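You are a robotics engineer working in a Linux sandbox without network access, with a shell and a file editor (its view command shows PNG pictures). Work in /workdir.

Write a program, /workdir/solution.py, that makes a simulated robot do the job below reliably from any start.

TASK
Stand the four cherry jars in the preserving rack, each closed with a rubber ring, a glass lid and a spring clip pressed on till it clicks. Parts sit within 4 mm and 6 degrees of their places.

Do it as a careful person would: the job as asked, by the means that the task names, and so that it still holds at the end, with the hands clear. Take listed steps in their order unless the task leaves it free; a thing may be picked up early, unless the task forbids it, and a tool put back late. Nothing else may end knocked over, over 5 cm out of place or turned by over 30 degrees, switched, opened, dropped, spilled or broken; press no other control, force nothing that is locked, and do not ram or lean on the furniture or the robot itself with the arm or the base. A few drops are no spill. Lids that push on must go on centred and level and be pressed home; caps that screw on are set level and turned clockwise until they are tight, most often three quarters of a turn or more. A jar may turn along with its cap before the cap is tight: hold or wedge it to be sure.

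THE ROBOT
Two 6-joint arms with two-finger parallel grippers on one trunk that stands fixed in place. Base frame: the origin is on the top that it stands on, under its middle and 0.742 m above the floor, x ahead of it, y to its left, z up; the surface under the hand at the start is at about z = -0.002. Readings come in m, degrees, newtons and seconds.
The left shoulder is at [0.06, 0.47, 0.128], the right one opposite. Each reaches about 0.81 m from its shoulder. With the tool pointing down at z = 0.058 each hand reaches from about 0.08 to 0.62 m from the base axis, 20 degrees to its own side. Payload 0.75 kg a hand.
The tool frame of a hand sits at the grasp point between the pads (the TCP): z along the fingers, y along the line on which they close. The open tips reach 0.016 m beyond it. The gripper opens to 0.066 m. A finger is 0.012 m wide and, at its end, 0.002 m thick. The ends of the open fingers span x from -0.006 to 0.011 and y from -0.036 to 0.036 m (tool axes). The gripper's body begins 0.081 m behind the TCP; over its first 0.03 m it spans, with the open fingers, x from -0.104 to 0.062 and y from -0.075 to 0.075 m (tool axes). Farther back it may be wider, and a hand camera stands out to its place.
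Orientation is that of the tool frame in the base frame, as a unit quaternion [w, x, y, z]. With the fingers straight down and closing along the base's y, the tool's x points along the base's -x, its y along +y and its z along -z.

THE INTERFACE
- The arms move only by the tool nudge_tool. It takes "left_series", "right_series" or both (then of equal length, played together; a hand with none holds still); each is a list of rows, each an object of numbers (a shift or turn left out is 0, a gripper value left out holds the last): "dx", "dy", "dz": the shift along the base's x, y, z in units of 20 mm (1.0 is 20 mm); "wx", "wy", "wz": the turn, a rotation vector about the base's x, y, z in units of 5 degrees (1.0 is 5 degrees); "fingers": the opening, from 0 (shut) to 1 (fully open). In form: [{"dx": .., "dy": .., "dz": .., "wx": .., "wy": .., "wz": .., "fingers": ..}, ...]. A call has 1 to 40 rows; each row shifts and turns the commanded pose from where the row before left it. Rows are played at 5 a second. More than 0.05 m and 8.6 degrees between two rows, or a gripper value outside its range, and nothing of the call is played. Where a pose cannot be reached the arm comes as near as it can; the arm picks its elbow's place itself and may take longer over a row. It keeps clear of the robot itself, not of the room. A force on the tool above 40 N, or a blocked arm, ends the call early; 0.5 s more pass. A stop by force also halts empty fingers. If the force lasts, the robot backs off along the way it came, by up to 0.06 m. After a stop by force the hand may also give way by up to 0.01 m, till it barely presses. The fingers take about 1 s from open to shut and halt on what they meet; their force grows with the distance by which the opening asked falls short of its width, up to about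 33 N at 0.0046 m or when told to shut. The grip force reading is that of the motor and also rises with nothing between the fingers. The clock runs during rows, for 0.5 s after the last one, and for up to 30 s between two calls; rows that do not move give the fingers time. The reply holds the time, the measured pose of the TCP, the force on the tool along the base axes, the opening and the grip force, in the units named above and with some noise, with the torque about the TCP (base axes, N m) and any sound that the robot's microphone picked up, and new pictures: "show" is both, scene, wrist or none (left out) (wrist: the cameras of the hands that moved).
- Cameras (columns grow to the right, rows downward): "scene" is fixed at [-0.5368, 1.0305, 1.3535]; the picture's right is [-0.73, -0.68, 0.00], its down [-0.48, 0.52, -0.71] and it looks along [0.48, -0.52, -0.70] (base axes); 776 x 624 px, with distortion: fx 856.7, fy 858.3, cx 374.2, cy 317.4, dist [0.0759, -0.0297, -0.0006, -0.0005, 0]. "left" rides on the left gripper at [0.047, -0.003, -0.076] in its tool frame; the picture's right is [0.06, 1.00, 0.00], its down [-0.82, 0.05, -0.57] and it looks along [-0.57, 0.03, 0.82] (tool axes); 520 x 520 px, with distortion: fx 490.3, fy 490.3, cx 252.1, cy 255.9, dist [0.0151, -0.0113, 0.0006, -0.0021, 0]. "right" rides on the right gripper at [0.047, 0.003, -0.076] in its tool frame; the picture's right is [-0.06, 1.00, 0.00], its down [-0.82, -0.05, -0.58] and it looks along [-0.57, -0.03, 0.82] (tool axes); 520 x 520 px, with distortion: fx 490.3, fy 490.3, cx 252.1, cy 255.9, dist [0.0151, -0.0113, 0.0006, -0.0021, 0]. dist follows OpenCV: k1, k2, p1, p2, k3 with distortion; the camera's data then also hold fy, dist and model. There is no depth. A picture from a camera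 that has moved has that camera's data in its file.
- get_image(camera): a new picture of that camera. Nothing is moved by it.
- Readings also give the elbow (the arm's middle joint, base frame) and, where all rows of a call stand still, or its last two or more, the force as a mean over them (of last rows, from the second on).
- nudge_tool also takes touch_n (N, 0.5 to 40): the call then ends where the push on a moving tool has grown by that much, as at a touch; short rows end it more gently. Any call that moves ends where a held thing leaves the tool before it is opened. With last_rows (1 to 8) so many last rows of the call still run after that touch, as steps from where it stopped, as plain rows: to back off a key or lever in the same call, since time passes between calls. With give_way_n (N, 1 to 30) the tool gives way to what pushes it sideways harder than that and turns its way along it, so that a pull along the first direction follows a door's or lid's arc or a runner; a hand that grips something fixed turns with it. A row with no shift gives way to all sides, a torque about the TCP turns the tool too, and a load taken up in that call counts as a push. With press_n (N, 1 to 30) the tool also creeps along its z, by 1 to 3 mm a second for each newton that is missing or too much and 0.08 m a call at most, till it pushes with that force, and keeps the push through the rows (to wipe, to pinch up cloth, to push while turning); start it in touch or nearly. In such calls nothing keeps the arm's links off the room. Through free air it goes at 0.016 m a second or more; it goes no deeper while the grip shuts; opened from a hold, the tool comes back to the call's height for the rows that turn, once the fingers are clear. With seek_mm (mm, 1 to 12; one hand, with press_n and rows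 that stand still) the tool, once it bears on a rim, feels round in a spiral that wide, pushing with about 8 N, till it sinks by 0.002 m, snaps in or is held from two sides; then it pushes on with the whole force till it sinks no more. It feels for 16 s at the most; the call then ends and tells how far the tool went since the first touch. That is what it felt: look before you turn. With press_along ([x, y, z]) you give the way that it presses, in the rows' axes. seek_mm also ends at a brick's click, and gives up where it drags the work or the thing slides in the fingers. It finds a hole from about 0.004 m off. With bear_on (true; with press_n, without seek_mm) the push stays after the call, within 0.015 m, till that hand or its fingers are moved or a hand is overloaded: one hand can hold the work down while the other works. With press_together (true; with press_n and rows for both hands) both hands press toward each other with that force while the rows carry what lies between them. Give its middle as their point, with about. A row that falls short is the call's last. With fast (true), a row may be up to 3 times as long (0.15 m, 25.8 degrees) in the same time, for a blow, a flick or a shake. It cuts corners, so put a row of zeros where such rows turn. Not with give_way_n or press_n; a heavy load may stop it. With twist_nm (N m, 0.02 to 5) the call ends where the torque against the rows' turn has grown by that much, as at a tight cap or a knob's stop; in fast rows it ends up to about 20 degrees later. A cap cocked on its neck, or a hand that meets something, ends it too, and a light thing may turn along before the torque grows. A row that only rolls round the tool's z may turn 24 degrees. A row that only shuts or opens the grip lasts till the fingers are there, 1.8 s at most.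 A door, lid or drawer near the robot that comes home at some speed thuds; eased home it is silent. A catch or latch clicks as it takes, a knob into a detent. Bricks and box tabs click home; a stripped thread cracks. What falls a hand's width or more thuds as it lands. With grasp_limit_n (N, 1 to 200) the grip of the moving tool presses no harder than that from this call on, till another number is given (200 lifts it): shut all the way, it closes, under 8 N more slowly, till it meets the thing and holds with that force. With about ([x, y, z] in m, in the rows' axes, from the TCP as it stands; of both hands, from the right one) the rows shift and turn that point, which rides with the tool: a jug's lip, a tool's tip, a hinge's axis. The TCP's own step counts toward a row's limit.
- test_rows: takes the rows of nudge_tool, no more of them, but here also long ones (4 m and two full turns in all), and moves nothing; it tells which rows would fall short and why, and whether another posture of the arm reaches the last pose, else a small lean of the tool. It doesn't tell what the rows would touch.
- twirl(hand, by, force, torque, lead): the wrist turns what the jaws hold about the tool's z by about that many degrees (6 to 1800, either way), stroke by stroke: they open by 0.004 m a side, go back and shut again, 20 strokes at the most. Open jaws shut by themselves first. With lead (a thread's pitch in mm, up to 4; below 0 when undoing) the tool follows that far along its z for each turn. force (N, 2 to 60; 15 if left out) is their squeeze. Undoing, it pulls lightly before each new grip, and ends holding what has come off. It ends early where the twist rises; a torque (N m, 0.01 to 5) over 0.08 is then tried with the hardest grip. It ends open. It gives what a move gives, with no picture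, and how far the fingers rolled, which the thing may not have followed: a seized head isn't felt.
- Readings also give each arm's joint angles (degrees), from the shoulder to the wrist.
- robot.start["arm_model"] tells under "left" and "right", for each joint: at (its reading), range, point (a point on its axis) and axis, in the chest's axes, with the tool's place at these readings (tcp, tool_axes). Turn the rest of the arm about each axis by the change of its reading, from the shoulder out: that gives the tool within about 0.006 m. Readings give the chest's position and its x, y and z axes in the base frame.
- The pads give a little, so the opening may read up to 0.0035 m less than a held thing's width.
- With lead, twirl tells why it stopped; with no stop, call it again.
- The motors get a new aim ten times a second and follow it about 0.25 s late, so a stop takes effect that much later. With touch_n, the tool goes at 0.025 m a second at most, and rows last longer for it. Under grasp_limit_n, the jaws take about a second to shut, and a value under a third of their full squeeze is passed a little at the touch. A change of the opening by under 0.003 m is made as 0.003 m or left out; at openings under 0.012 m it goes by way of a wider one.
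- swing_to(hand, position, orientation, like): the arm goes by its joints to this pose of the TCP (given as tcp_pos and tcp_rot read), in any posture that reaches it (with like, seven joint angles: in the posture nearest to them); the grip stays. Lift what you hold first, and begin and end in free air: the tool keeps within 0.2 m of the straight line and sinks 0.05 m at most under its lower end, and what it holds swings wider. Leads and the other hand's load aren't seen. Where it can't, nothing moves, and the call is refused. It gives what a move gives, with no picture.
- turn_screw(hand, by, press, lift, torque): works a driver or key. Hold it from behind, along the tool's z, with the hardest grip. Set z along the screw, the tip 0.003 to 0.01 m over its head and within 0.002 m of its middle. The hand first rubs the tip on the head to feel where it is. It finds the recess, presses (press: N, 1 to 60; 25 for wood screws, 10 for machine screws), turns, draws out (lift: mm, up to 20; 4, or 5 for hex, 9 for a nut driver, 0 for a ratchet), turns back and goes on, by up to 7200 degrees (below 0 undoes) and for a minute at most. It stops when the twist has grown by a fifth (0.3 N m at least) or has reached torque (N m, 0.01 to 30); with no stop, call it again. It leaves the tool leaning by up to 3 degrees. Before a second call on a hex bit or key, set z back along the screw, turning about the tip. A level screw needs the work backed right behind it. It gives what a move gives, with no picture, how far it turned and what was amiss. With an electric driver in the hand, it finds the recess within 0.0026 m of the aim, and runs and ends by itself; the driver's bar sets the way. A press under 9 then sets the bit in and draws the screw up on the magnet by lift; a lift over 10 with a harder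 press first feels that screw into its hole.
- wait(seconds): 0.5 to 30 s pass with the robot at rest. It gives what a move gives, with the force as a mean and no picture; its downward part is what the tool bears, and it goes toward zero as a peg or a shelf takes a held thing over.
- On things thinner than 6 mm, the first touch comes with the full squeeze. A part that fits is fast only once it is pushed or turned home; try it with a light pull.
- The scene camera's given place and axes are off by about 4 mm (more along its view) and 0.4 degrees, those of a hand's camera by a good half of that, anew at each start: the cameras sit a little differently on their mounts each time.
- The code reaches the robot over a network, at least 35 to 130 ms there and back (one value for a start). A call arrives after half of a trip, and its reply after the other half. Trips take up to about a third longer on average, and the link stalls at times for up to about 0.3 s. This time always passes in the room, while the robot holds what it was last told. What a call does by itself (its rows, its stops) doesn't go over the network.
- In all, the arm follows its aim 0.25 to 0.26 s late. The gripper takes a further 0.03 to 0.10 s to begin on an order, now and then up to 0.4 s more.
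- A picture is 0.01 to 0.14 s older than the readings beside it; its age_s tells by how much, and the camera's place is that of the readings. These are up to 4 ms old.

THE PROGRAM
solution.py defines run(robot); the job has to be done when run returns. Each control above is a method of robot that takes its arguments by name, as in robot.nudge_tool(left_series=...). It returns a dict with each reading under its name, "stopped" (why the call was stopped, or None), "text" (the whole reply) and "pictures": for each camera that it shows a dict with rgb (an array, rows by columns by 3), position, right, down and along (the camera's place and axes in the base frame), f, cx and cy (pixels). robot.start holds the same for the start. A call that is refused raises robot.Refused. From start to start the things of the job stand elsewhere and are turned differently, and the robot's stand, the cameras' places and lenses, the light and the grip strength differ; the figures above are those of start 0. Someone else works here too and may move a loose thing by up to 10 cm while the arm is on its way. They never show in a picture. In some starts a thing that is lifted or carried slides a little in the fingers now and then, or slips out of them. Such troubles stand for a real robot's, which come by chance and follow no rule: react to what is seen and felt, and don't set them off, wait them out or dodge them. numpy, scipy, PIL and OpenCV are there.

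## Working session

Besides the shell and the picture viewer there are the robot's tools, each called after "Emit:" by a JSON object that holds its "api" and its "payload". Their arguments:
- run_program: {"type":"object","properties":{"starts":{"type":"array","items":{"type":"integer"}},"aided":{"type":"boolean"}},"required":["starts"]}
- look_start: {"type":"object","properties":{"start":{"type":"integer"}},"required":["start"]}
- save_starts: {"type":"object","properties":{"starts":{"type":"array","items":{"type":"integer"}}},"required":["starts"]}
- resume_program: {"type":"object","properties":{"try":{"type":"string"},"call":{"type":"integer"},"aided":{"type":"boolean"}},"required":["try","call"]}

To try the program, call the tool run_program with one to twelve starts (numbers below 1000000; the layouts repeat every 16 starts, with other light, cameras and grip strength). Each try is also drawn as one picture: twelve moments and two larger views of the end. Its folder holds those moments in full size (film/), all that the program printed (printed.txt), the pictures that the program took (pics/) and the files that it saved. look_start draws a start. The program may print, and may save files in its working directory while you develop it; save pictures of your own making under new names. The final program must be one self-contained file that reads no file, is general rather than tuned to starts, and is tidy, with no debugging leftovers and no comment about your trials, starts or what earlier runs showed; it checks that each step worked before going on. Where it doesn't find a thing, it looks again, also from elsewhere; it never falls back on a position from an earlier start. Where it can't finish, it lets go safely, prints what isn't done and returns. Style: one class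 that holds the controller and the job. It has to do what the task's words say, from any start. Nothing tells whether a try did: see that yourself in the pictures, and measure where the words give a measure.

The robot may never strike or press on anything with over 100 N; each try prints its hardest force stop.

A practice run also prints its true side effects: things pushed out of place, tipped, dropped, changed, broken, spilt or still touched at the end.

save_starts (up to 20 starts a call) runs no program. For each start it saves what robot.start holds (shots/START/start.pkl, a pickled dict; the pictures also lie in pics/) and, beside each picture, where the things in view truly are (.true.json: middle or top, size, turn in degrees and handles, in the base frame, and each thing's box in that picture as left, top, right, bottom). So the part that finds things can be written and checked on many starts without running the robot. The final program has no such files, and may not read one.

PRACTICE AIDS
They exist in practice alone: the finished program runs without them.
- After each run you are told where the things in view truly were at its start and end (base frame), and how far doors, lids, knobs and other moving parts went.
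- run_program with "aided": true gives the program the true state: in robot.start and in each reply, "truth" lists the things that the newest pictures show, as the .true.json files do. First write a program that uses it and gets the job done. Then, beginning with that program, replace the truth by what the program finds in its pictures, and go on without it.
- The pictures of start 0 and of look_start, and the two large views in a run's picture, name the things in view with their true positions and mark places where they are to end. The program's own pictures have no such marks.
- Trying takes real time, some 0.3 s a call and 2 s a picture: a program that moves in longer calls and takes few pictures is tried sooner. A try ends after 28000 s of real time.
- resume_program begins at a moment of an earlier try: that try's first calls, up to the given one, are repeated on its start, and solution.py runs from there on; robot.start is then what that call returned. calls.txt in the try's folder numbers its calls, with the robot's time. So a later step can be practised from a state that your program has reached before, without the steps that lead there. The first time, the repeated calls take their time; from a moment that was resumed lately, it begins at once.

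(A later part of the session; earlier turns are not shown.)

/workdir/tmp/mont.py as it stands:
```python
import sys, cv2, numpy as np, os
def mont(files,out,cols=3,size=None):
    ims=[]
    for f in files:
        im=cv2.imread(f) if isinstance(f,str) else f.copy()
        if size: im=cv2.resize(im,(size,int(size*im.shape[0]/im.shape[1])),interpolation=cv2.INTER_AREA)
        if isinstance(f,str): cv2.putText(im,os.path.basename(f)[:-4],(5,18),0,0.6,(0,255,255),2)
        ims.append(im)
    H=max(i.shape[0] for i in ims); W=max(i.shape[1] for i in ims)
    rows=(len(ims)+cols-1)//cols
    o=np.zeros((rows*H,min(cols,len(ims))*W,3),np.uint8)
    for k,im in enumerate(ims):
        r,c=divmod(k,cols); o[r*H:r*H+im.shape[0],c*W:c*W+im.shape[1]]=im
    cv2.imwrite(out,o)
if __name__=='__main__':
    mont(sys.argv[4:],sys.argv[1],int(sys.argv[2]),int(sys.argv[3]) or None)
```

View /workdir/tmp/m.png

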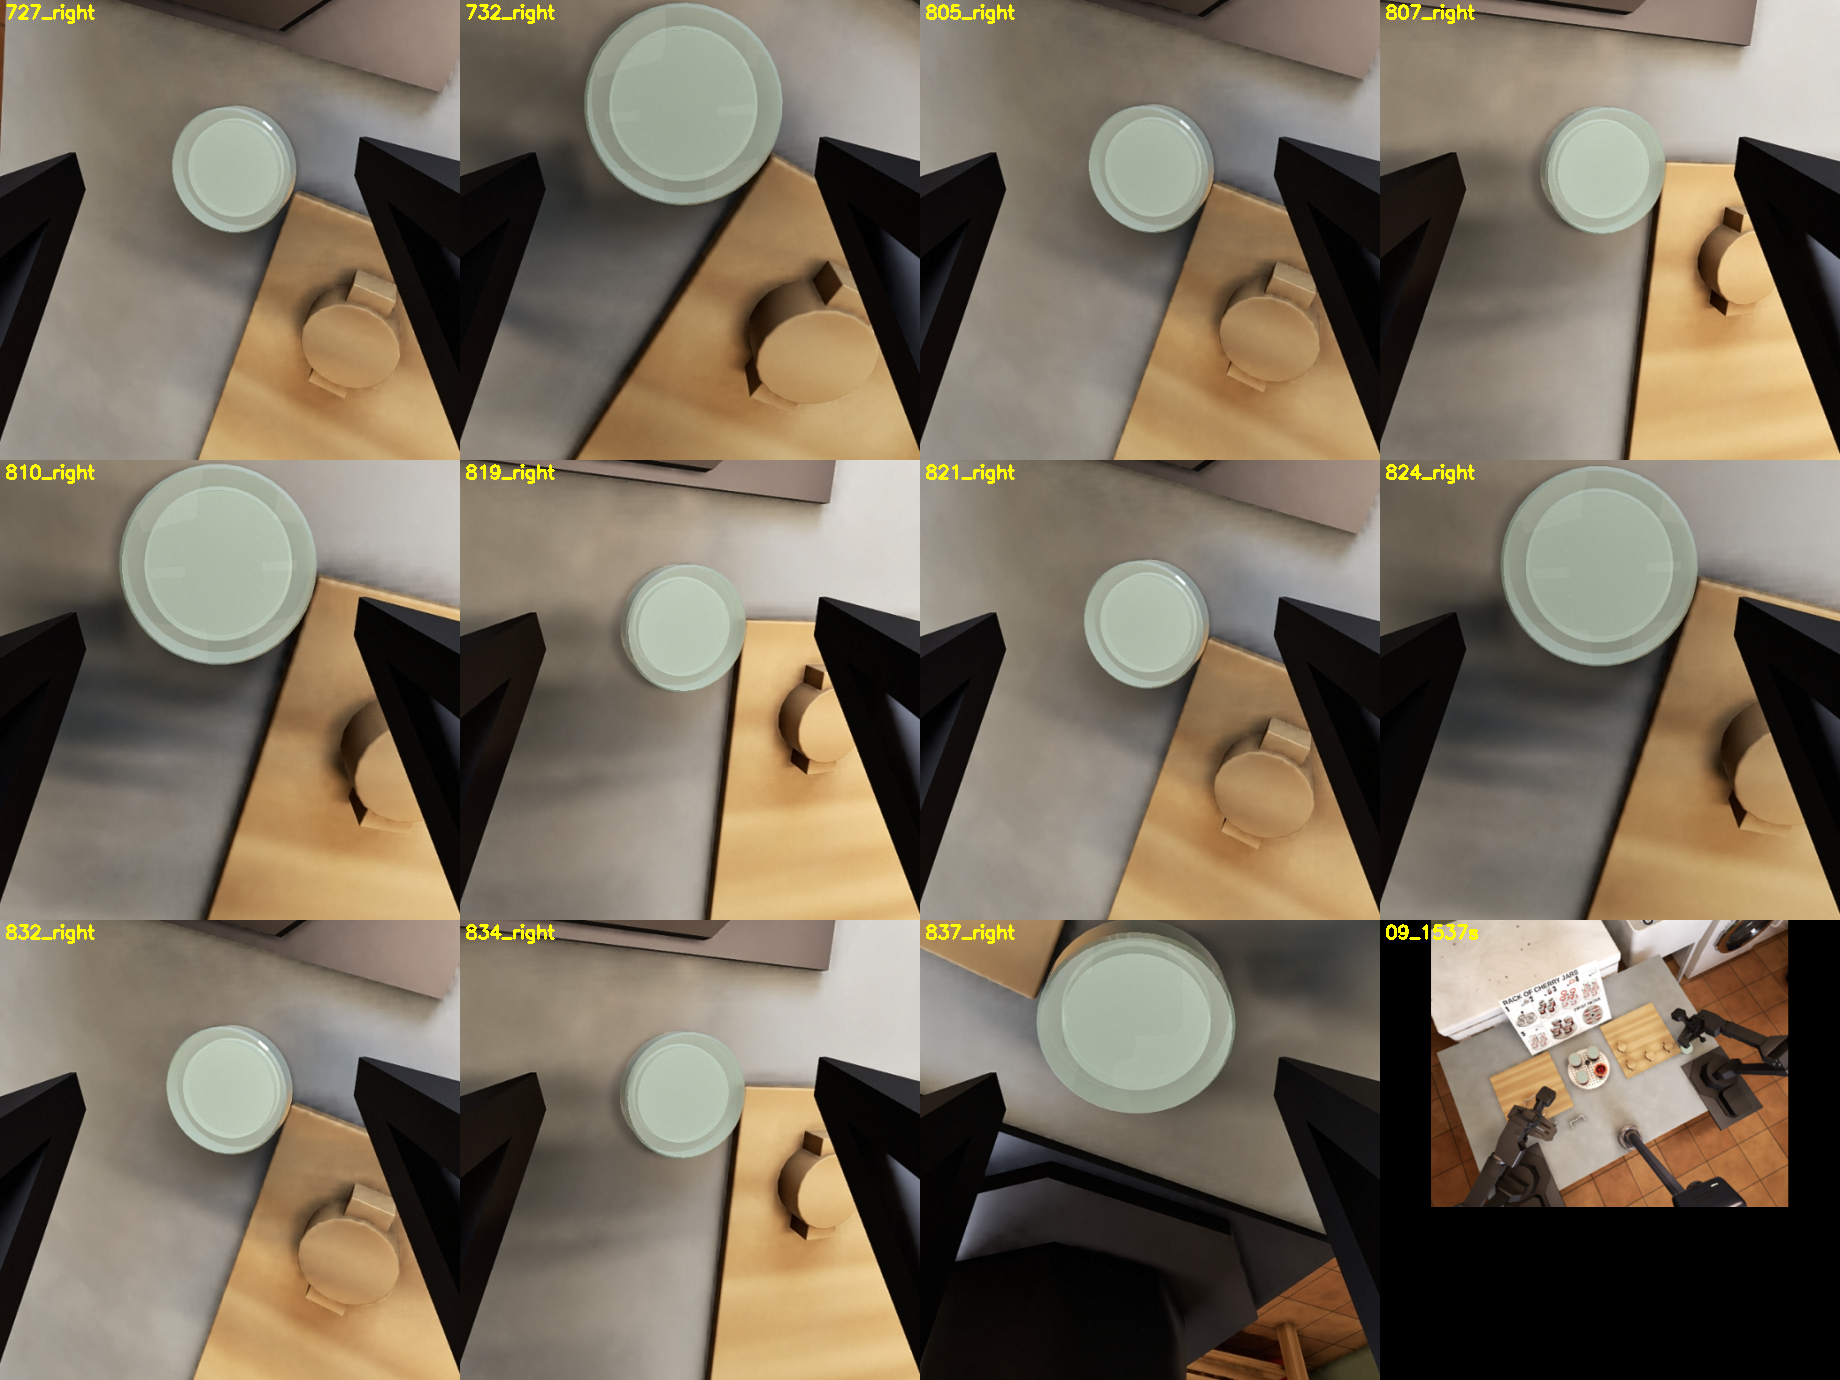

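Emit:
{"api": "run_program", "payload": {"starts": [123468,234573,345678,456783,567900,678909,789022,890127,911111,822226,733333,644441], "aided": false}}

```text
start 123468: the program ran to its end; ended at 3396 s after 1659 calls; force stops 0; side effects: none; picture: runs/036_start123468/film.png
truly, at the start (base frame, m): preserving rack middle [0.333, 0.041, 0.057], turned -92.0 degrees; cherry jar middle [0.44, 0.206, 0.044], turned 26.0 degrees; rubber ring middle [0.25, -0.152, 0.025], turned -92.0 degrees; glass lid middle [0.47, -0.428, 0.01], turned -118.0 degrees; cherry jar middle [0.376, 0.294, 0.044], turned -82.0 degrees; rubber ring middle [0.247, -0.25, 0.025], turned -92.0 degrees; glass lid middle [0.353, -0.212, 0.014], turned 105.0 degrees; cherry jar middle [0.573, 0.429, 0.026], turned -95.0 degrees; rubber ring middle [0.244, -0.348, 0.025], turned -92.0 degrees; glass lid middle [0.44, -0.157, 0.014], turned -92.0 degrees; cherry jar middle [0.355, 0.21, 0.044], turned -92.0 degrees; rubber ring middle [0.345, -0.154, 0.025], turned -92.0 degrees; glass lid middle [0.431, -0.322, 0.014], turned 175.0 degrees; spring clip middle [0.257, 0.182, 0.015], turned 179.0 degrees; spring clip middle [0.191, 0.338, 0.012], turned 158.0 degrees; spring clip middle [0.291, 0.317, 0.015], turned 74.0 degrees
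truly, at the end (base frame, m): preserving rack middle [0.334, 0.041, 0.057], turned -92.0 degrees; cherry jar middle [0.288, -0.001, 0.044], turned 83.0 degrees; rubber ring middle [0.292, 0.085, 0.073], turned -76.0 degrees; glass lid middle [0.288, 0.0, 0.08], turned 1.0 degrees; cherry jar middle [0.37, 0.074, 0.044], turned -30.0 degrees; rubber ring middle [0.376, -0.005, 0.073], turned 9.0 degrees; glass lid middle [0.292, 0.084, 0.08], turned 58.0 degrees; cherry jar middle [0.292, 0.085, 0.044], turned -111.0 degrees; rubber ring middle [0.288, 0.0, 0.073], turned -50.0 degrees; glass lid middle [0.284, 0.144, 0.014], turned 170.0 degrees; cherry jar middle [0.376, -0.005, 0.044], turned -154.0 degrees; rubber ring middle [0.325, 0.08, 0.036], turned -64.0 degrees; glass lid middle [0.377, -0.005, 0.08], turned -128.0 degrees; spring clip middle [0.292, 0.085, 0.076], turned -93.0 degrees; spring clip middle [0.376, -0.005, 0.076], turned -92.0 degrees; spring clip middle [0.375, 0.169, 0.013], turned -137.0 degrees
1437 s: a part does not sit in its place
1454 s: a lid is not where it was seen
1632 s: a part does not sit in its place
1648 s: a lid is not where it was seen
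1855 s: a lid is not where it was seen
2242 s: a part does not sit in its place
2327 s: a part does not sit in its place
2343 s: a clip is not where it was seen
2646 s: a part does not sit in its place
2662 s: a clip is not where it was seen
2922 s: a part does not sit in its place
2938 s: a clip is not where it was seen
3183 s: a part does not sit in its place
Jar 1: NOT DONE, it lacks clip, the click
Jar 2: closed
Jar 3: closed
Jar 4: closed

start 234573: the program ran to its end; ended at 1619 s after 821 calls; force stops 0; side effects: none; picture: runs/036_start234573/film.png
truly, at the start (base frame, m): preserving rack middle [0.345, -0.051, 0.052], turned -82.0 degrees; cherry jar middle [0.442, 0.147, 0.04], turned -84.0 degrees; rubber ring middle [0.286, -0.226, 0.02], turned -84.0 degrees; glass lid middle [0.51, -0.468, 0.006], turned -167.0 degrees; cherry jar middle [0.324, 0.363, 0.04], turned -11.0 degrees; rubber ring middle [0.297, -0.323, 0.02], turned -84.0 degrees; glass lid middle [0.427, -0.318, 0.009], turned -160.0 degrees; cherry jar middle [0.469, 0.296, 0.04], turned -83.0 degrees; rubber ring middle [0.307, -0.421, 0.02], turned -84.0 degrees; glass lid middle [0.475, -0.206, 0.009], turned -84.0 degrees; cherry jar middle [0.336, 0.153, 0.04], turned 4.0 degrees; rubber ring middle [0.381, -0.216, 0.02], turned -84.0 degrees; glass lid middle [0.421, -0.493, 0.001], turned 63.0 degrees; spring clip middle [0.164, 0.36, 0.007], turned -25.0 degrees; spring clip middle [0.179, 0.124, 0.007], turned 138.0 degrees; spring clip middle [0.186, 0.232, 0.006], turned -105.0 degrees
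truly, at the end (base frame, m): preserving rack middle [0.346, -0.052, 0.052], turned -82.0 degrees; cherry jar middle [0.308, -0.1, 0.04], turned -152.0 degrees; rubber ring middle [0.299, -0.014, 0.068], turned 36.0 degrees; glass lid middle [0.307, -0.101, 0.076], turned -6.0 degrees; cherry jar middle [0.298, -0.015, 0.04], turned -79.0 degrees; rubber ring middle [0.394, -0.087, 0.068], turned -139.0 degrees; glass lid middle [0.299, -0.015, 0.076], turned -63.0 degrees; cherry jar middle [0.382, -0.005, 0.04], turned -19.0 degrees; rubber ring middle [0.308, -0.101, 0.068], turned 168.0 degrees; glass lid middle [0.38, -0.005, 0.076], turned -88.0 degrees; cherry jar middle [0.394, -0.087, 0.04], turned 146.0 degrees; rubber ring middle [0.381, -0.005, 0.068], turned 147.0 degrees; glass lid middle [0.394, -0.086, 0.076], turned 145.0 degrees; spring clip middle [0.298, -0.015, 0.072], turned 97.0 degrees; spring clip middle [0.382, -0.005, 0.072], turned 97.0 degrees; spring clip middle [0.308, -0.1, 0.072], turned 98.0 degrees
885 s: the clip has been moved
Jar 1: closed
Jar 2: closed
Jar 3: closed
Jar 4: closed

start 345678: the program ran to its end; ended at 2107 s after 1063 calls; force stops 0; side effects: none; picture: runs/036_start345678/film.png
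truly, at the start (base frame, m): preserving rack middle [0.366, 0.088, 0.048], turned -91.0 degrees; cherry jar middle [0.438, 0.269, 0.036], turned -87.0 degrees; rubber ring middle [0.254, -0.098, 0.016], turned -90.0 degrees; glass lid middle [0.45, -0.355, 0.002], turned 91.0 degrees; cherry jar middle [0.306, 0.572, 0.019], turned -6.0 degrees; rubber ring middle [0.254, -0.196, 0.016], turned -90.0 degrees; glass lid middle [0.432, -0.234, 0.005], turned 127.0 degrees; cherry jar middle [0.438, 0.533, 0.032], turned -53.0 degrees; rubber ring middle [0.254, -0.294, 0.016], turned -90.0 degrees; glass lid middle [0.435, -0.091, 0.005], turned 158.0 degrees; cherry jar middle [0.318, 0.291, 0.036], turned 78.0 degrees; rubber ring middle [0.349, -0.098, 0.016], turned -90.0 degrees; glass lid middle [0.316, -0.253, 0.005], turned 162.0 degrees; spring clip middle [0.205, 0.492, 0.006], turned -68.0 degrees; spring clip middle [0.243, 0.358, 0.013], turned -87.0 degrees; spring clip middle [0.179, 0.321, 0.002], turned -140.0 degrees
truly, at the end (base frame, m): preserving rack middle [0.366, 0.088, 0.048], turned -91.0 degrees; cherry jar middle [0.409, 0.046, 0.036], turned 33.0 degrees; rubber ring middle [0.322, 0.131, 0.064], turned -29.0 degrees; glass lid middle [0.321, 0.048, 0.072], turned -144.0 degrees; cherry jar middle [0.322, 0.131, 0.036], turned -137.0 degrees; rubber ring middle [0.409, 0.046, 0.064], turned -17.0 degrees; glass lid middle [0.322, 0.13, 0.072], turned 85.0 degrees; cherry jar middle [0.411, 0.13, 0.036], turned 81.0 degrees; rubber ring middle [0.321, 0.047, 0.064], turned 46.0 degrees; glass lid middle [0.411, 0.13, 0.072], turned 76.0 degrees; cherry jar middle [0.322, 0.047, 0.036], turned -88.0 degrees; rubber ring middle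 [0.411, 0.13, 0.064], turned 26.0 degrees; glass lid middle [0.408, 0.047, 0.072], turned 73.0 degrees; spring clip middle [0.322, 0.131, 0.068], turned 88.0 degrees; spring clip middle [0.409, 0.046, 0.068], turned 89.0 degrees; spring clip middle [0.322, 0.047, 0.068], turned 88.0 degrees
917 s: stopped in row 5 (left hand): the held thing left the tool; the commanded pose is now the measured one
1624 s: a clip is not where it was seen
Jar 1: closed
Jar 2: closed
Jar 3: closed
Jar 4: closed

start 456783: the program ran to its end; ended at 1723 s after 870 calls; force stops 0; side effects: none; picture: runs/036_start456783/film.png
truly, at the start (base frame, m): preserving rack middle [0.327, 0.052, 0.049], turned -91.0 degrees; cherry jar middle [0.433, 0.235, 0.036], turned 81.0 degrees; rubber ring middle [0.213, -0.118, 0.017], turned -90.0 degrees; glass lid middle [0.426, -0.299, 0.006], turned -63.0 degrees; cherry jar middle [0.363, 0.417, 0.036], turned 101.0 degrees; rubber ring middle [0.213, -0.216, 0.017], turned -90.0 degrees; glass lid middle [0.343, -0.326, 0.006], turned -84.0 degrees; cherry jar middle [0.469, 0.388, 0.036], turned -46.0 degrees; rubber ring middle [0.214, -0.314, 0.017], turned -90.0 degrees; glass lid middle [0.403, -0.117, 0.006], turned -90.0 degrees; cherry jar middle [0.332, 0.21, 0.036], turned 176.0 degrees; rubber ring middle [0.308, -0.118, 0.017], turned -90.0 degrees; glass lid middle [0.284, -0.19, 0.006], turned -115.0 degrees; spring clip middle [0.211, 0.509, -0.001], turned 7.0 degrees; spring clip middle [0.149, 0.186, -0.001], turned 89.0 degrees; spring clip middle [0.243, 0.194, 0.003], turned -24.0 degrees
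truly, at the end (base frame, m): preserving rack middle [0.327, 0.052, 0.049], turned -91.0 degrees; cherry jar middle [0.285, 0.008, 0.036], turned 85.0 degrees; rubber ring middle [0.369, 0.009, 0.065], turned 43.0 degrees; glass lid middle [0.37, 0.009, 0.072], turned -8.0 degrees; cherry jar middle [0.286, 0.094, 0.036], turned 12.0 degrees; rubber ring middle [0.286, 0.095, 0.065], turned -33.0 degrees; glass lid middle [0.286, 0.008, 0.072], turned -54.0 degrees; cherry jar middle [0.369, 0.093, 0.036], turned 57.0 degrees; rubber ring middle [0.286, 0.008, 0.065], turned -47.0 degrees; glass lid middle [0.368, 0.093, 0.072], turned -57.0 degrees; cherry jar middle [0.37, 0.009, 0.036], turned 101.0 degrees; rubber ring middle [0.369, 0.094, 0.065], turned 151.0 degrees; glass lid middle [0.286, 0.094, 0.072], turned -130.0 degrees; spring clip middle [0.286, 0.094, 0.068], turned -90.0 degrees; spring clip middle [0.285, 0.008, 0.068], turned -90.0 degrees; spring clip middle [0.37, 0.009, 0.068], turned -89.0 degrees
Jar 1: closed
Jar 2: closed
Jar 3: closed
Jar 4: closed

start 567900: the program ran to its end; ended at 1933 s after 944 calls; force stops 0; side effects: none; picture: runs/036_start567900/film.png
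truly, at the start (base frame, m): preserving rack middle [0.333, 0.041, 0.054], turned -92.0 degrees; cherry jar middle [0.44, 0.206, 0.042], turned 26.0 degrees; rubber ring middle [0.25, -0.152, 0.023], turned -92.0 degrees; glass lid middle [0.47, -0.428, 0.007], turned -118.0 degrees; cherry jar middle [0.376, 0.294, 0.042], turned -82.0 degrees; rubber ring middle [0.247, -0.25, 0.023], turned -92.0 degrees; glass lid middle [0.353, -0.212, 0.011], turned 105.0 degrees; cherry jar middle [0.573, 0.429, 0.024], turned -95.0 degrees; rubber ring middle [0.244, -0.348, 0.023], turned -92.0 degrees; glass lid middle [0.44, -0.157, 0.011], turned -92.0 degrees; cherry jar middle [0.355, 0.21, 0.042], turned -92.0 degrees; rubber ring middle [0.345, -0.154, 0.023], turned -92.0 degrees; glass lid middle [0.431, -0.322, 0.011], turned 175.0 degrees; spring clip middle [0.213, 0.43, 0.009], turned -106.0 degrees; spring clip middle [0.257, 0.182, 0.012], turned 179.0 degrees; spring clip middle [0.291, 0.317, 0.012], turned 74.0 degrees
truly, at the end (base frame, m): preserving rack middle [0.333, 0.041, 0.054], turned -92.0 degrees; cherry jar middle [0.289, 0.0, 0.042], turned -140.0 degrees; rubber ring middle [0.292, 0.085, 0.071], turned -2.0 degrees; glass lid middle [0.289, 0.0, 0.078], turned 31.0 degrees; cherry jar middle [0.376, 0.082, 0.042], turned 126.0 degrees; rubber ring middle [0.375, -0.004, 0.071], turned 9.0 degrees; glass lid middle [0.292, 0.085, 0.078], turned 47.0 degrees; cherry jar middle [0.293, 0.085, 0.042], turned -110.0 degrees; rubber ring middle [0.289, 0.0, 0.071], turned 100.0 degrees; glass lid middle [0.375, 0.082, 0.078], turned -54.0 degrees; cherry jar middle [0.375, -0.004, 0.042], turned -153.0 degrees; rubber ring middle [0.376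, 0.082, 0.071], turned 98.0 degrees; glass lid middle [0.375, -0.003, 0.078], turned 135.0 degrees; spring clip middle [0.293, 0.085, 0.074], turned -93.0 degrees; spring clip middle [0.375, -0.004, 0.074], turned -92.0 degrees; spring clip middle [0.376, 0.082, 0.074], turned 89.0 degrees
Jar 1: closed
Jar 2: closed
Jar 3: closed
Jar 4: closed

start 678909: the program ran to its end; ended at 1597 s after 813 calls; force stops 0; side effects: none; picture: runs/036_start678909/film.png
truly, at the start (base frame, m): preserving rack middle [0.345, -0.051, 0.048], turned -82.0 degrees; cherry jar middle [0.442, 0.147, 0.035], turned -84.0 degrees; rubber ring middle [0.286, -0.226, 0.016], turned -84.0 degrees; glass lid middle [0.51, -0.468, 0.001], turned -167.0 degrees; cherry jar middle [0.324, 0.363, 0.035], turned -11.0 degrees; rubber ring middle [0.297, -0.323, 0.016], turned -84.0 degrees; glass lid middle [0.427, -0.318, 0.005], turned -160.0 degrees; cherry jar middle [0.469, 0.296, 0.035], turned -83.0 degrees; rubber ring middle [0.307, -0.421, 0.016], turned -84.0 degrees; glass lid middle [0.475, -0.206, 0.005], turned -84.0 degrees; cherry jar middle [0.336, 0.153, 0.035], turned 4.0 degrees; rubber ring middle [0.381, -0.216, 0.016], turned -84.0 degrees; glass lid middle [0.421, -0.493, -0.003], turned 63.0 degrees; spring clip middle [0.164, 0.36, 0.003], turned -25.0 degrees; spring clip middle [0.179, 0.124, 0.003], turned 138.0 degrees; spring clip middle [0.186, 0.232, 0.002], turned -105.0 degrees
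truly, at the end (base frame, m): preserving rack middle [0.346, -0.051, 0.048], turned -82.0 degrees; cherry jar middle [0.309, -0.1, 0.035], turned 45.0 degrees; rubber ring middle [0.299, -0.015, 0.064], turned 53.0 degrees; glass lid middle [0.396, -0.087, 0.071], turned -111.0 degrees; cherry jar middle [0.298, -0.015, 0.035], turned -49.0 degrees; rubber ring middle [0.396, -0.087, 0.064], turned -123.0 degrees; glass lid middle [0.299, -0.015, 0.071], turned -19.0 degrees; cherry jar middle [0.383, -0.003, 0.035], turned -16.0 degrees; rubber ring middle [0.309, -0.1, 0.064], turned 137.0 degrees; glass lid middle [0.383, -0.003, 0.071], turned -107.0 degrees; cherry jar middle [0.396, -0.087, 0.035], turned 146.0 degrees; rubber ring middle [0.384, -0.003, 0.064], turned -62.0 degrees; glass lid middle [0.309, -0.1, 0.071], turned 146.0 degrees; spring clip middle [0.298, -0.015, 0.068], turned -83.0 degrees; spring clip middle [0.396, -0.087, 0.068], turned 99.0 degrees; spring clip middle [0.383, -0.003, 0.068], turned -83.0 degrees
Jar 1: closed
Jar 2: closed
Jar 3: closed
Jar 4: closed

start 789022: the program ran to its end; ended at 1869 s after 902 calls; force stops 0; side effects: none; picture: runs/036_start789022/film.png
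truly, at the start (base frame, m): preserving rack middle [0.366, 0.088, 0.048], turned -91.0 degrees; cherry jar middle [0.438, 0.269, 0.036], turned -87.0 degrees; rubber ring middle [0.254, -0.099, 0.017], turned -90.0 degrees; glass lid middle [0.45, -0.355, 0.003], turned 91.0 degrees; cherry jar middle [0.306, 0.572, 0.019], turned -6.0 degrees; rubber ring middle [0.254, -0.197, 0.017], turned -90.0 degrees; glass lid middle [0.432, -0.234, 0.005], turned 127.0 degrees; cherry jar middle [0.438, 0.533, 0.032], turned -53.0 degrees; rubber ring middle [0.254, -0.295, 0.017], turned -90.0 degrees; glass lid middle [0.435, -0.091, 0.005], turned 158.0 degrees; cherry jar middle [0.318, 0.291, 0.036], turned 78.0 degrees; rubber ring middle [0.349, -0.098, 0.017], turned -90.0 degrees; glass lid middle [0.316, -0.253, 0.005], turned 162.0 degrees; spring clip middle [0.205, 0.492, 0.006], turned -68.0 degrees; spring clip middle [0.243, 0.358, 0.013], turned -87.0 degrees; spring clip middle [0.179, 0.321, 0.003], turned -140.0 degrees
truly, at the end (base frame, m): preserving rack middle [0.366, 0.088, 0.048], turned -91.0 degrees; cherry jar middle [0.407, 0.046, 0.036], turned -147.0 degrees; rubber ring middle [0.325, 0.131, 0.065], turned -79.0 degrees; glass lid middle [0.322, 0.046, 0.072], turned -135.0 degrees; cherry jar middle [0.325, 0.131, 0.036], turned -140.0 degrees; rubber ring middle [0.407, 0.046, 0.065], turned 49.0 degrees; glass lid middle [0.325, 0.131, 0.072], turned 97.0 degrees; cherry jar middle [0.41, 0.13, 0.036], turned 126.0 degrees; rubber ring middle [0.321, 0.046, 0.065], turned -119.0 degrees; glass lid middle [0.409, 0.13, 0.072], turned 81.0 degrees; cherry jar middle [0.322, 0.046, 0.036], turned -102.0 degrees; rubber ring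 middle [0.409, 0.13, 0.065], turned 17.0 degrees; glass lid middle [0.408, 0.046, 0.072], turned 176.0 degrees; spring clip middle [0.325, 0.131, 0.068], turned -93.0 degrees; spring clip middle [0.407, 0.046, 0.068], turned 90.0 degrees; spring clip middle [0.322, 0.046, 0.068], turned 91.0 degrees
Jar 1: closed
Jar 2: closed
Jar 3: closed
Jar 4: closed

start 890127: the program ran to its end; ended at 1827 s after 900 calls; force stops 0; side effects: none; picture: runs/036_start890127/film.png
truly, at the start (base frame, m): preserving rack middle [0.327, 0.052, 0.051], turned -91.0 degrees; cherry jar middle [0.433, 0.235, 0.039], turned 81.0 degrees; rubber ring middle [0.213, -0.118, 0.02], turned -90.0 degrees; glass lid middle [0.426, -0.299, 0.008], turned -63.0 degrees; cherry jar middle [0.363, 0.417, 0.039], turned 101.0 degrees; rubber ring middle [0.213, -0.216, 0.02], turned -90.0 degrees; glass lid middle [0.343, -0.326, 0.008], turned -84.0 degrees; cherry jar middle [0.469, 0.388, 0.039], turned -46.0 degrees; rubber ring middle [0.214, -0.314, 0.02], turned -90.0 degrees; glass lid middle [0.403, -0.117, 0.008], turned -90.0 degrees; cherry jar middle [0.332, 0.21, 0.039], turned 176.0 degrees; rubber ring middle [0.308, -0.118, 0.02], turned -90.0 degrees; glass lid middle [0.284, -0.19, 0.008], turned -115.0 degrees; spring clip middle [0.211, 0.509, 0.001], turned 7.0 degrees; spring clip middle [0.149, 0.186, 0.001], turned 89.0 degrees; spring clip middle [0.243, 0.194, 0.006], turned -24.0 degrees
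truly, at the end (base frame, m): preserving rack middle [0.327, 0.052, 0.051], turned -91.0 degrees; cherry jar middle [0.283, 0.009, 0.039], turned 81.0 degrees; rubber ring middle [0.369, 0.01, 0.068], turned 54.0 degrees; glass lid middle [0.37, 0.009, 0.075], turned -13.0 degrees; cherry jar middle [0.284, 0.095, 0.039], turned -18.0 degrees; rubber ring middle [0.284, 0.095, 0.068], turned -116.0 degrees; glass lid middle [0.282, 0.01, 0.075], turned -128.0 degrees; cherry jar middle [0.372, 0.096, 0.039], turned 104.0 degrees; rubber ring middle [0.283, 0.01, 0.068], turned 105.0 degrees; glass lid middle [0.372, 0.097, 0.075], turned -60.0 degrees; cherry jar middle [0.369, 0.009, 0.039], turned 101.0 degrees; rubber ring middle [0.371, 0.096, 0.068], turned 88.0 degrees; glass lid middle [0.284, 0.095, 0.075], turned -131.0 degrees; spring clip middle [0.284, 0.095, 0.071], turned -94.0 degrees; spring clip middle [0.283, 0.009, 0.071], turned 87.0 degrees; spring clip middle [0.369, 0.009, 0.071], turned 87.0 degrees
Jar 1: closed
Jar 2: closed
Jar 3: closed
Jar 4: closed

start 911111: the program ran to its end; ended at 1560 s after 774 calls; force stops 0; side effects: none; picture: runs/036_start911111/film.png
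truly, at the start (base frame, m): preserving rack middle [0.357, -0.007, 0.049], turned -83.0 degrees; cherry jar middle [0.428, 0.194, 0.037], turned 15.0 degrees; rubber ring middle [0.254, -0.185, 0.017], turned -92.0 degrees; glass lid middle [0.462, -0.367, 0.006], turned -4.0 degrees; cherry jar middle [0.352, 0.416, 0.037], turned -162.0 degrees; rubber ring middle [0.25, -0.283, 0.017], turned -92.0 degrees; glass lid middle [0.353, -0.424, 0.006], turned 35.0 degrees; cherry jar middle [0.442, 0.402, 0.037], turned 171.0 degrees; rubber ring middle [0.247, -0.381, 0.017], turned -92.0 degrees; glass lid middle [0.454, -0.17, 0.006], turned 24.0 degrees; cherry jar middle [0.315, 0.193, 0.037], turned 93.0 degrees; rubber ring middle [0.349, -0.189, 0.017], turned -92.0 degrees; glass lid middle [0.298, -0.325, 0.006], turned 153.0 degrees; spring clip middle [0.119, 0.314, -0.001], turned -48.0 degrees; spring clip middle [0.098, 0.19, -0.001], turned 96.0 degrees; spring clip middle [0.243, 0.168, 0.014], turned -86.0 degrees
truly, at the end (base frame, m): preserving rack middle [0.357, -0.007, 0.049], turned -83.0 degrees; cherry jar middle [0.32, -0.055, 0.037], turned -142.0 degrees; rubber ring middle [0.31, 0.03, 0.065], turned -155.0 degrees; glass lid middle [0.405, -0.044, 0.073], turned -146.0 degrees; cherry jar middle [0.31, 0.031, 0.037], turned -93.0 degrees; rubber ring middle [0.406, -0.043, 0.065], turned 53.0 degrees; glass lid middle [0.32, -0.055, 0.073], turned -4.0 degrees; cherry jar middle [0.394, 0.042, 0.037], turned -4.0 degrees; rubber ring middle [0.32, -0.055, 0.065], turned -48.0 degrees; glass lid middle [0.394, 0.042, 0.073], turned 16.0 degrees; cherry jar middle [0.406, -0.043, 0.037], turned -121.0 degrees; rubber ring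 middle [0.394, 0.042, 0.065], turned -2.0 degrees; glass lid middle [0.31, 0.03, 0.073], turned -14.0 degrees; spring clip middle [0.31, 0.031, 0.069], turned -82.0 degrees; spring clip middle [0.394, 0.042, 0.069], turned -82.0 degrees; spring clip middle [0.406, -0.043, 0.069], turned 95.0 degrees
Jar 1: closed
Jar 2: closed
Jar 3: closed
Jar 4: closed

start 822226: the program ran to its end; ended at 1639 s after 816 calls; force stops 0; side effects: none; picture: runs/036_start822226/film.png
truly, at the start (base frame, m): preserving rack middle [0.294, -0.041, 0.047], turned -87.0 degrees; cherry jar middle [0.438, 0.163, 0.035], turned -160.0 degrees; rubber ring middle [0.288, -0.21, 0.016], turned -84.0 degrees; glass lid middle [0.505, -0.4, 0.004], turned 20.0 degrees; cherry jar middle [0.385, 0.445, 0.031], turned -37.0 degrees; rubber ring middle [0.299, -0.308, 0.016], turned -84.0 degrees; glass lid middle [0.364, -0.289, 0.004], turned 85.0 degrees; cherry jar middle [0.282, 0.262, 0.035], turned 86.0 degrees; rubber ring middle [0.31, -0.405, 0.016], turned -84.0 degrees; glass lid middle [0.485, -0.203, 0.004], turned -141.0 degrees; cherry jar middle [0.332, 0.171, 0.035], turned -84.0 degrees; rubber ring middle [0.383, -0.2, 0.016], turned -84.0 degrees; glass lid middle [0.366, -0.477, -0.004], turned 134.0 degrees; spring clip middle [0.146, 0.305, 0.001], turned -12.0 degrees; spring clip middle [0.184, 0.233, 0.005], turned 148.0 degrees; spring clip middle [0.207, 0.153, 0.005], turned -13.0 degrees
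truly, at the end (base frame, m): preserving rack middle [0.294, -0.041, 0.047], turned -87.0 degrees; cherry jar middle [0.253, -0.085, 0.035], turned -55.0 degrees; rubber ring middle [0.337, 0.003, 0.064], turned -63.0 degrees; glass lid middle [0.341, -0.084, 0.071], turned 129.0 degrees; cherry jar middle [0.25, 0.0, 0.035], turned 174.0 degrees; rubber ring middle [0.341, -0.084, 0.064], turned -125.0 degrees; glass lid middle [0.25, -0.001, 0.071], turned -146.0 degrees; cherry jar middle [0.336, 0.003, 0.035], turned 72.0 degrees; rubber ring middle [0.253, -0.085, 0.064], turned -37.0 degrees; glass lid middle [0.336, 0.002, 0.071], turned 176.0 degrees; cherry jar middle [0.341, -0.083, 0.035], turned 81.0 degrees; rubber ring middle [0.25, 0.0, 0.064], turned 48.0 degrees; glass lid middle [0.253, -0.085, 0.071], turned -89.0 degrees; spring clip middle [0.25, 0.0, 0.067], turned 92.0 degrees; spring clip middle [0.253, -0.085, 0.067], turned 93.0 degrees; spring clip middle [0.341, -0.083, 0.067], turned -87.0 degrees
Jar 1: closed
Jar 2: closed
Jar 3: closed
Jar 4: closed

start 733333: the program ran to its end; ended at 1814 s after 843 calls; force stops 0; side effects: none; picture: runs/036_start733333/film.png
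truly, at the start (base frame, m): preserving rack middle [0.333, -0.02, 0.051], turned -93.0 degrees; cherry jar middle [0.436, 0.161, 0.039], turned -127.0 degrees; rubber ring middle [0.238, -0.197, 0.019], turned -93.0 degrees; glass lid middle [0.442, -0.44, 0.008], turned -172.0 degrees; cherry jar middle [0.501, 0.253, 0.039], turned 13.0 degrees; rubber ring middle [0.233, -0.294, 0.019], turned -93.0 degrees; glass lid middle [0.422, -0.305, 0.008], turned -93.0 degrees; cherry jar middle [0.378, 0.358, 0.039], turned -162.0 degrees; rubber ring middle [0.227, -0.392, 0.019], turned -93.0 degrees; glass lid middle [0.412, -0.172, 0.008], turned -99.0 degrees; cherry jar middle [0.354, 0.161, 0.039], turned -93.0 degrees; rubber ring middle [0.333, -0.202, 0.019], turned -93.0 degrees; glass lid middle [0.295, -0.293, 0.008], turned 132.0 degrees; spring clip middle [0.237, 0.43, 0.008], turned 178.0 degrees; spring clip middle [0.092, 0.162, 0.001], turned -22.0 degrees; spring clip middle [0.255, 0.135, 0.009], turned -89.0 degrees
truly, at the end (base frame, m): preserving rack middle [0.333, -0.02, 0.051], turned -93.0 degrees; cherry jar middle [0.287, -0.059, 0.039], turned -38.0 degrees; rubber ring middle [0.293, 0.026, 0.067], turned 26.0 degrees; glass lid middle [0.287, -0.06, 0.075], turned 80.0 degrees; cherry jar middle [0.38, 0.02, 0.039], turned -170.0 degrees; rubber ring middle [0.372, -0.064, 0.067], turned 26.0 degrees; glass lid middle [0.372, -0.064, 0.075], turned 9.0 degrees; cherry jar middle [0.293, 0.026, 0.039], turned 90.0 degrees; rubber ring middle [0.287, -0.06, 0.067], turned -51.0 degrees; glass lid middle [0.38, 0.02, 0.075], turned -72.0 degrees; cherry jar middle [0.373, -0.064, 0.039], turned 24.0 degrees; rubber ring middle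 [0.381, 0.02, 0.067], turned 105.0 degrees; glass lid middle [0.293, 0.026, 0.075], turned 48.0 degrees; spring clip middle [0.293, 0.026, 0.071], turned 85.0 degrees; spring clip middle [0.287, -0.059, 0.071], turned 86.0 degrees; spring clip middle [0.373, -0.064, 0.071], turned -92.0 degrees
Jar 1: closed
Jar 2: closed
Jar 3: closed
Jar 4: closed

start 644441: the program ran to its end; ended at 1794 s after 866 calls; force stops 0; side effects: none; picture: runs/036_start644441/film.png
truly, at the start (base frame, m): preserving rack middle [0.334, 0.03, 0.053], turned -91.0 degrees; cherry jar middle [0.444, 0.179, 0.041], turned 9.0 degrees; rubber ring middle [0.246, -0.15, 0.022], turned -91.0 degrees; glass lid middle [0.44, -0.426, 0.002], turned -50.0 degrees; cherry jar middle [0.42, 0.312, 0.041], turned 3.0 degrees; rubber ring middle [0.245, -0.248, 0.022], turned -91.0 degrees; glass lid middle [0.353, -0.261, 0.01], turned -110.0 degrees; cherry jar middle [0.405, 0.514, 0.023], turned -13.0 degrees; rubber ring middle [0.244, -0.346, 0.022], turned -91.0 degrees; glass lid middle [0.403, -0.159, 0.01], turned -43.0 degrees; cherry jar middle [0.328, 0.21, 0.041], turned -97.0 degrees; rubber ring middle [0.341, -0.152, 0.022], turned -91.0 degrees; glass lid middle [0.328, -0.412, 0.007], turned -177.0 degrees; spring clip middle [0.231, 0.418, 0.011], turned 146.0 degrees; spring clip middle [0.231, 0.299, 0.011], turned 74.0 degrees; spring clip middle [0.146, 0.197, 0.003], turned -134.0 degrees
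truly, at the end (base frame, m): preserving rack middle [0.334, 0.031, 0.053], turned -91.0 degrees; cherry jar middle [0.29, -0.01, 0.041], turned 23.0 degrees; rubber ring middle [0.292, 0.074, 0.07], turned 48.0 degrees; glass lid middle [0.29, -0.01, 0.077], turned 129.0 degrees; cherry jar middle [0.378, 0.073, 0.041], turned -6.0 degrees; rubber ring middle [0.376, -0.012, 0.07], turned -169.0 degrees; glass lid middle [0.292, 0.074, 0.077], turned -112.0 degrees; cherry jar middle [0.292, 0.075, 0.041], turned 175.0 degrees; rubber ring middle [0.29, -0.01, 0.07], turned -57.0 degrees; glass lid middle [0.377, 0.073, 0.077], turned 16.0 degrees; cherry jar middle [0.376, -0.012, 0.041], turned 67.0 degrees; rubber ring middle [0.378, 0.074, 0.07], turned -177.0 degrees; glass lid middle [0.377, -0.012, 0.077], turned 12.0 degrees; spring clip middle [0.292, 0.075, 0.073], turned -93.0 degrees; spring clip middle [0.29, -0.01, 0.073], turned 90.0 degrees; spring clip middle [0.376, -0.012, 0.073], turned 89.0 degrees
362 s: a jar is not where it was seen
Jar 1: closed
Jar 2: closed
Jar 3: closed
Jar 4: closed
```

```bash
cd /workdir; awk '$2>1330 && $2<1470' runs/036_start123468/calls.txt | awk '{printf "%s %s %s; ", $1,$2,substr($4,1,5)}'; echo; cat > tmp/pictimes.py <<'E'
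import sys,glob,os
def pics(d):
    fs=sorted(glob.glob(d+'/pics/*.png'),key=lambda f:int(os.path.basename(f).split('_')[0]))
    fs=[f for f in fs if not os.path.basename(f).startswith('000')]
    ts=[(int(l.split()[0]),float(l.split()[1])) for l in open(d+'/calls.txt') if 'get_image' in l]
    assert len(fs)==len(ts),(len(fs),len(ts))
    return [(c,t,f) for (c,t),f in zip(ts,fs)]
if __name__=='__main__':
    for c,t,f in pics(sys.argv[1]):
        if float(sys.argv[2])<t<float(sys.argv[3]): print(c,t,os.path.basename(f),end=' | ')
E
python3 tmp/pictimes.py runs/036_start123468 1250 1470
```

```text
666 1331.4 nudge; 667 1331.5 get_i; 668 1331.6 get_i; 669 1333.4 nudge; 670 1334.6 nudge; 671 1336.6 nudge; 672 1338.6 nudge; 673 1346.3 nudge; 674 1346.3 get_i; 675 1350.0 nudge; 676 1350.0 get_i; 677 1353.8 swing; 678 1359.4 nudge; 679 1359.5 get_i; 680 1361.1 nudge; 681 1362.9 nudge; 682 1364.3 nudge; 683 1365.8 nudge; 684 1366.8 nudge; 685 1367.6 nudge; 686 1368.3 nudge; 687 1369.7 nudge; 688 1378.8 nudge; 689 1381.0 nudge; 690 1381.1 get_i; 691 1381.2 get_i; 692 1382.8 nudge; 693 1383.5 nudge; 694 1385.5 nudge; 695 1386.5 nudge; 696 1387.6 nudge; 697 1389.4 nudge; 698 1390.8 nudge; 699 1396.7 nudge; 700 1396.7 get_i; 701 1400.2 nudge; 702 1400.3 get_i; 703 1402.9 nudge; 704 1403.7 swing; 705 1407.5 nudge; 706 1409.5 nudge; 707 1410.4 nudge; 708 1411.6 nudge; 709 1412.4 nudge; 710 1413.3 nudge; 711 1414.1 nudge; 712 1414.9 nudge; 713 1415.7 nudge; 714 1416.6 nudge; 715 1419.0 nudge; 716 1421.6 nudge; 717 1426.2 nudge; 718 1426.3 get_i; 719 1429.7 nudge; 720 1429.8 get_i; 721 1431.3 swing; 722 1433.5 nudge; 723 1433.6 get_i; 724 1437.0 nudge; 725 1437.1 get_i; 726 1438.3 nudge; 727 1439.3 nudge; 728 1440.1 swing; 729 1442.1 nudge; 730 1442.2 get_i; 731 1445.6 nudge; 732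 1445.6 get_i; 733 1447.1 swing; 734 1450.3 nudge; 735 1450.4 get_i; 736 1453.6 nudge; 737 1453.7 get_i; 738 1457.5 nudge; 739 1458.5 nudge; 740 1459.3 swing; 741 1462.8 nudge; 742 1462.9 get_i; 743 1466.0 nudge; 744 1466.0 get_i; 745 1469.0 nudge; 746 1469.1 get_i; 
627 1254.8 682_left.png | 629 1258.3 684_left.png | 647 1282.6 702_left.png | 649 1286.2 704_left.png | 652 1291.8 707_left.png | 654 1296.3 709_left.png | 657 1315.1 713_left.png | 667 1331.5 723_left.png | 668 1331.6 724_right.png | 674 1346.3 730_left.png | 676 1350.0 732_left.png | 679 1359.5 735_left.png | 690 1381.1 747_left.png | 691 1381.2 748_right.png | 700 1396.7 757_left.png | 702 1400.3 759_left.png | 718 1426.3 775_left.png | 720 1429.8 777_left.png | 723 1433.6 780_left.png | 725 1437.1 782_left.png | 730 1442.2 787_left.png | 732 1445.6 789_left.png | 735 1450.4 792_left.png | 737 1453.7 794_left.png | 742 1462.9 800_left.png | 744 1466.0 802_left.png | 746 1469.1 804_left.png | 
```

```bash
cd /workdir && P=runs/036_start123468/pics; python3 tmp/mont.py tmp/m.png 4 480 $P/682_left.png $P/684_left.png $P/702_left.png $P/704_left.png $P/747_left.png $P/748_right.png $P/757_left.png $P/759_left.png $P/775_left.png $P/777_left.png $P/780_left.png $P/782_left.png
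```

```text
(no output)
```

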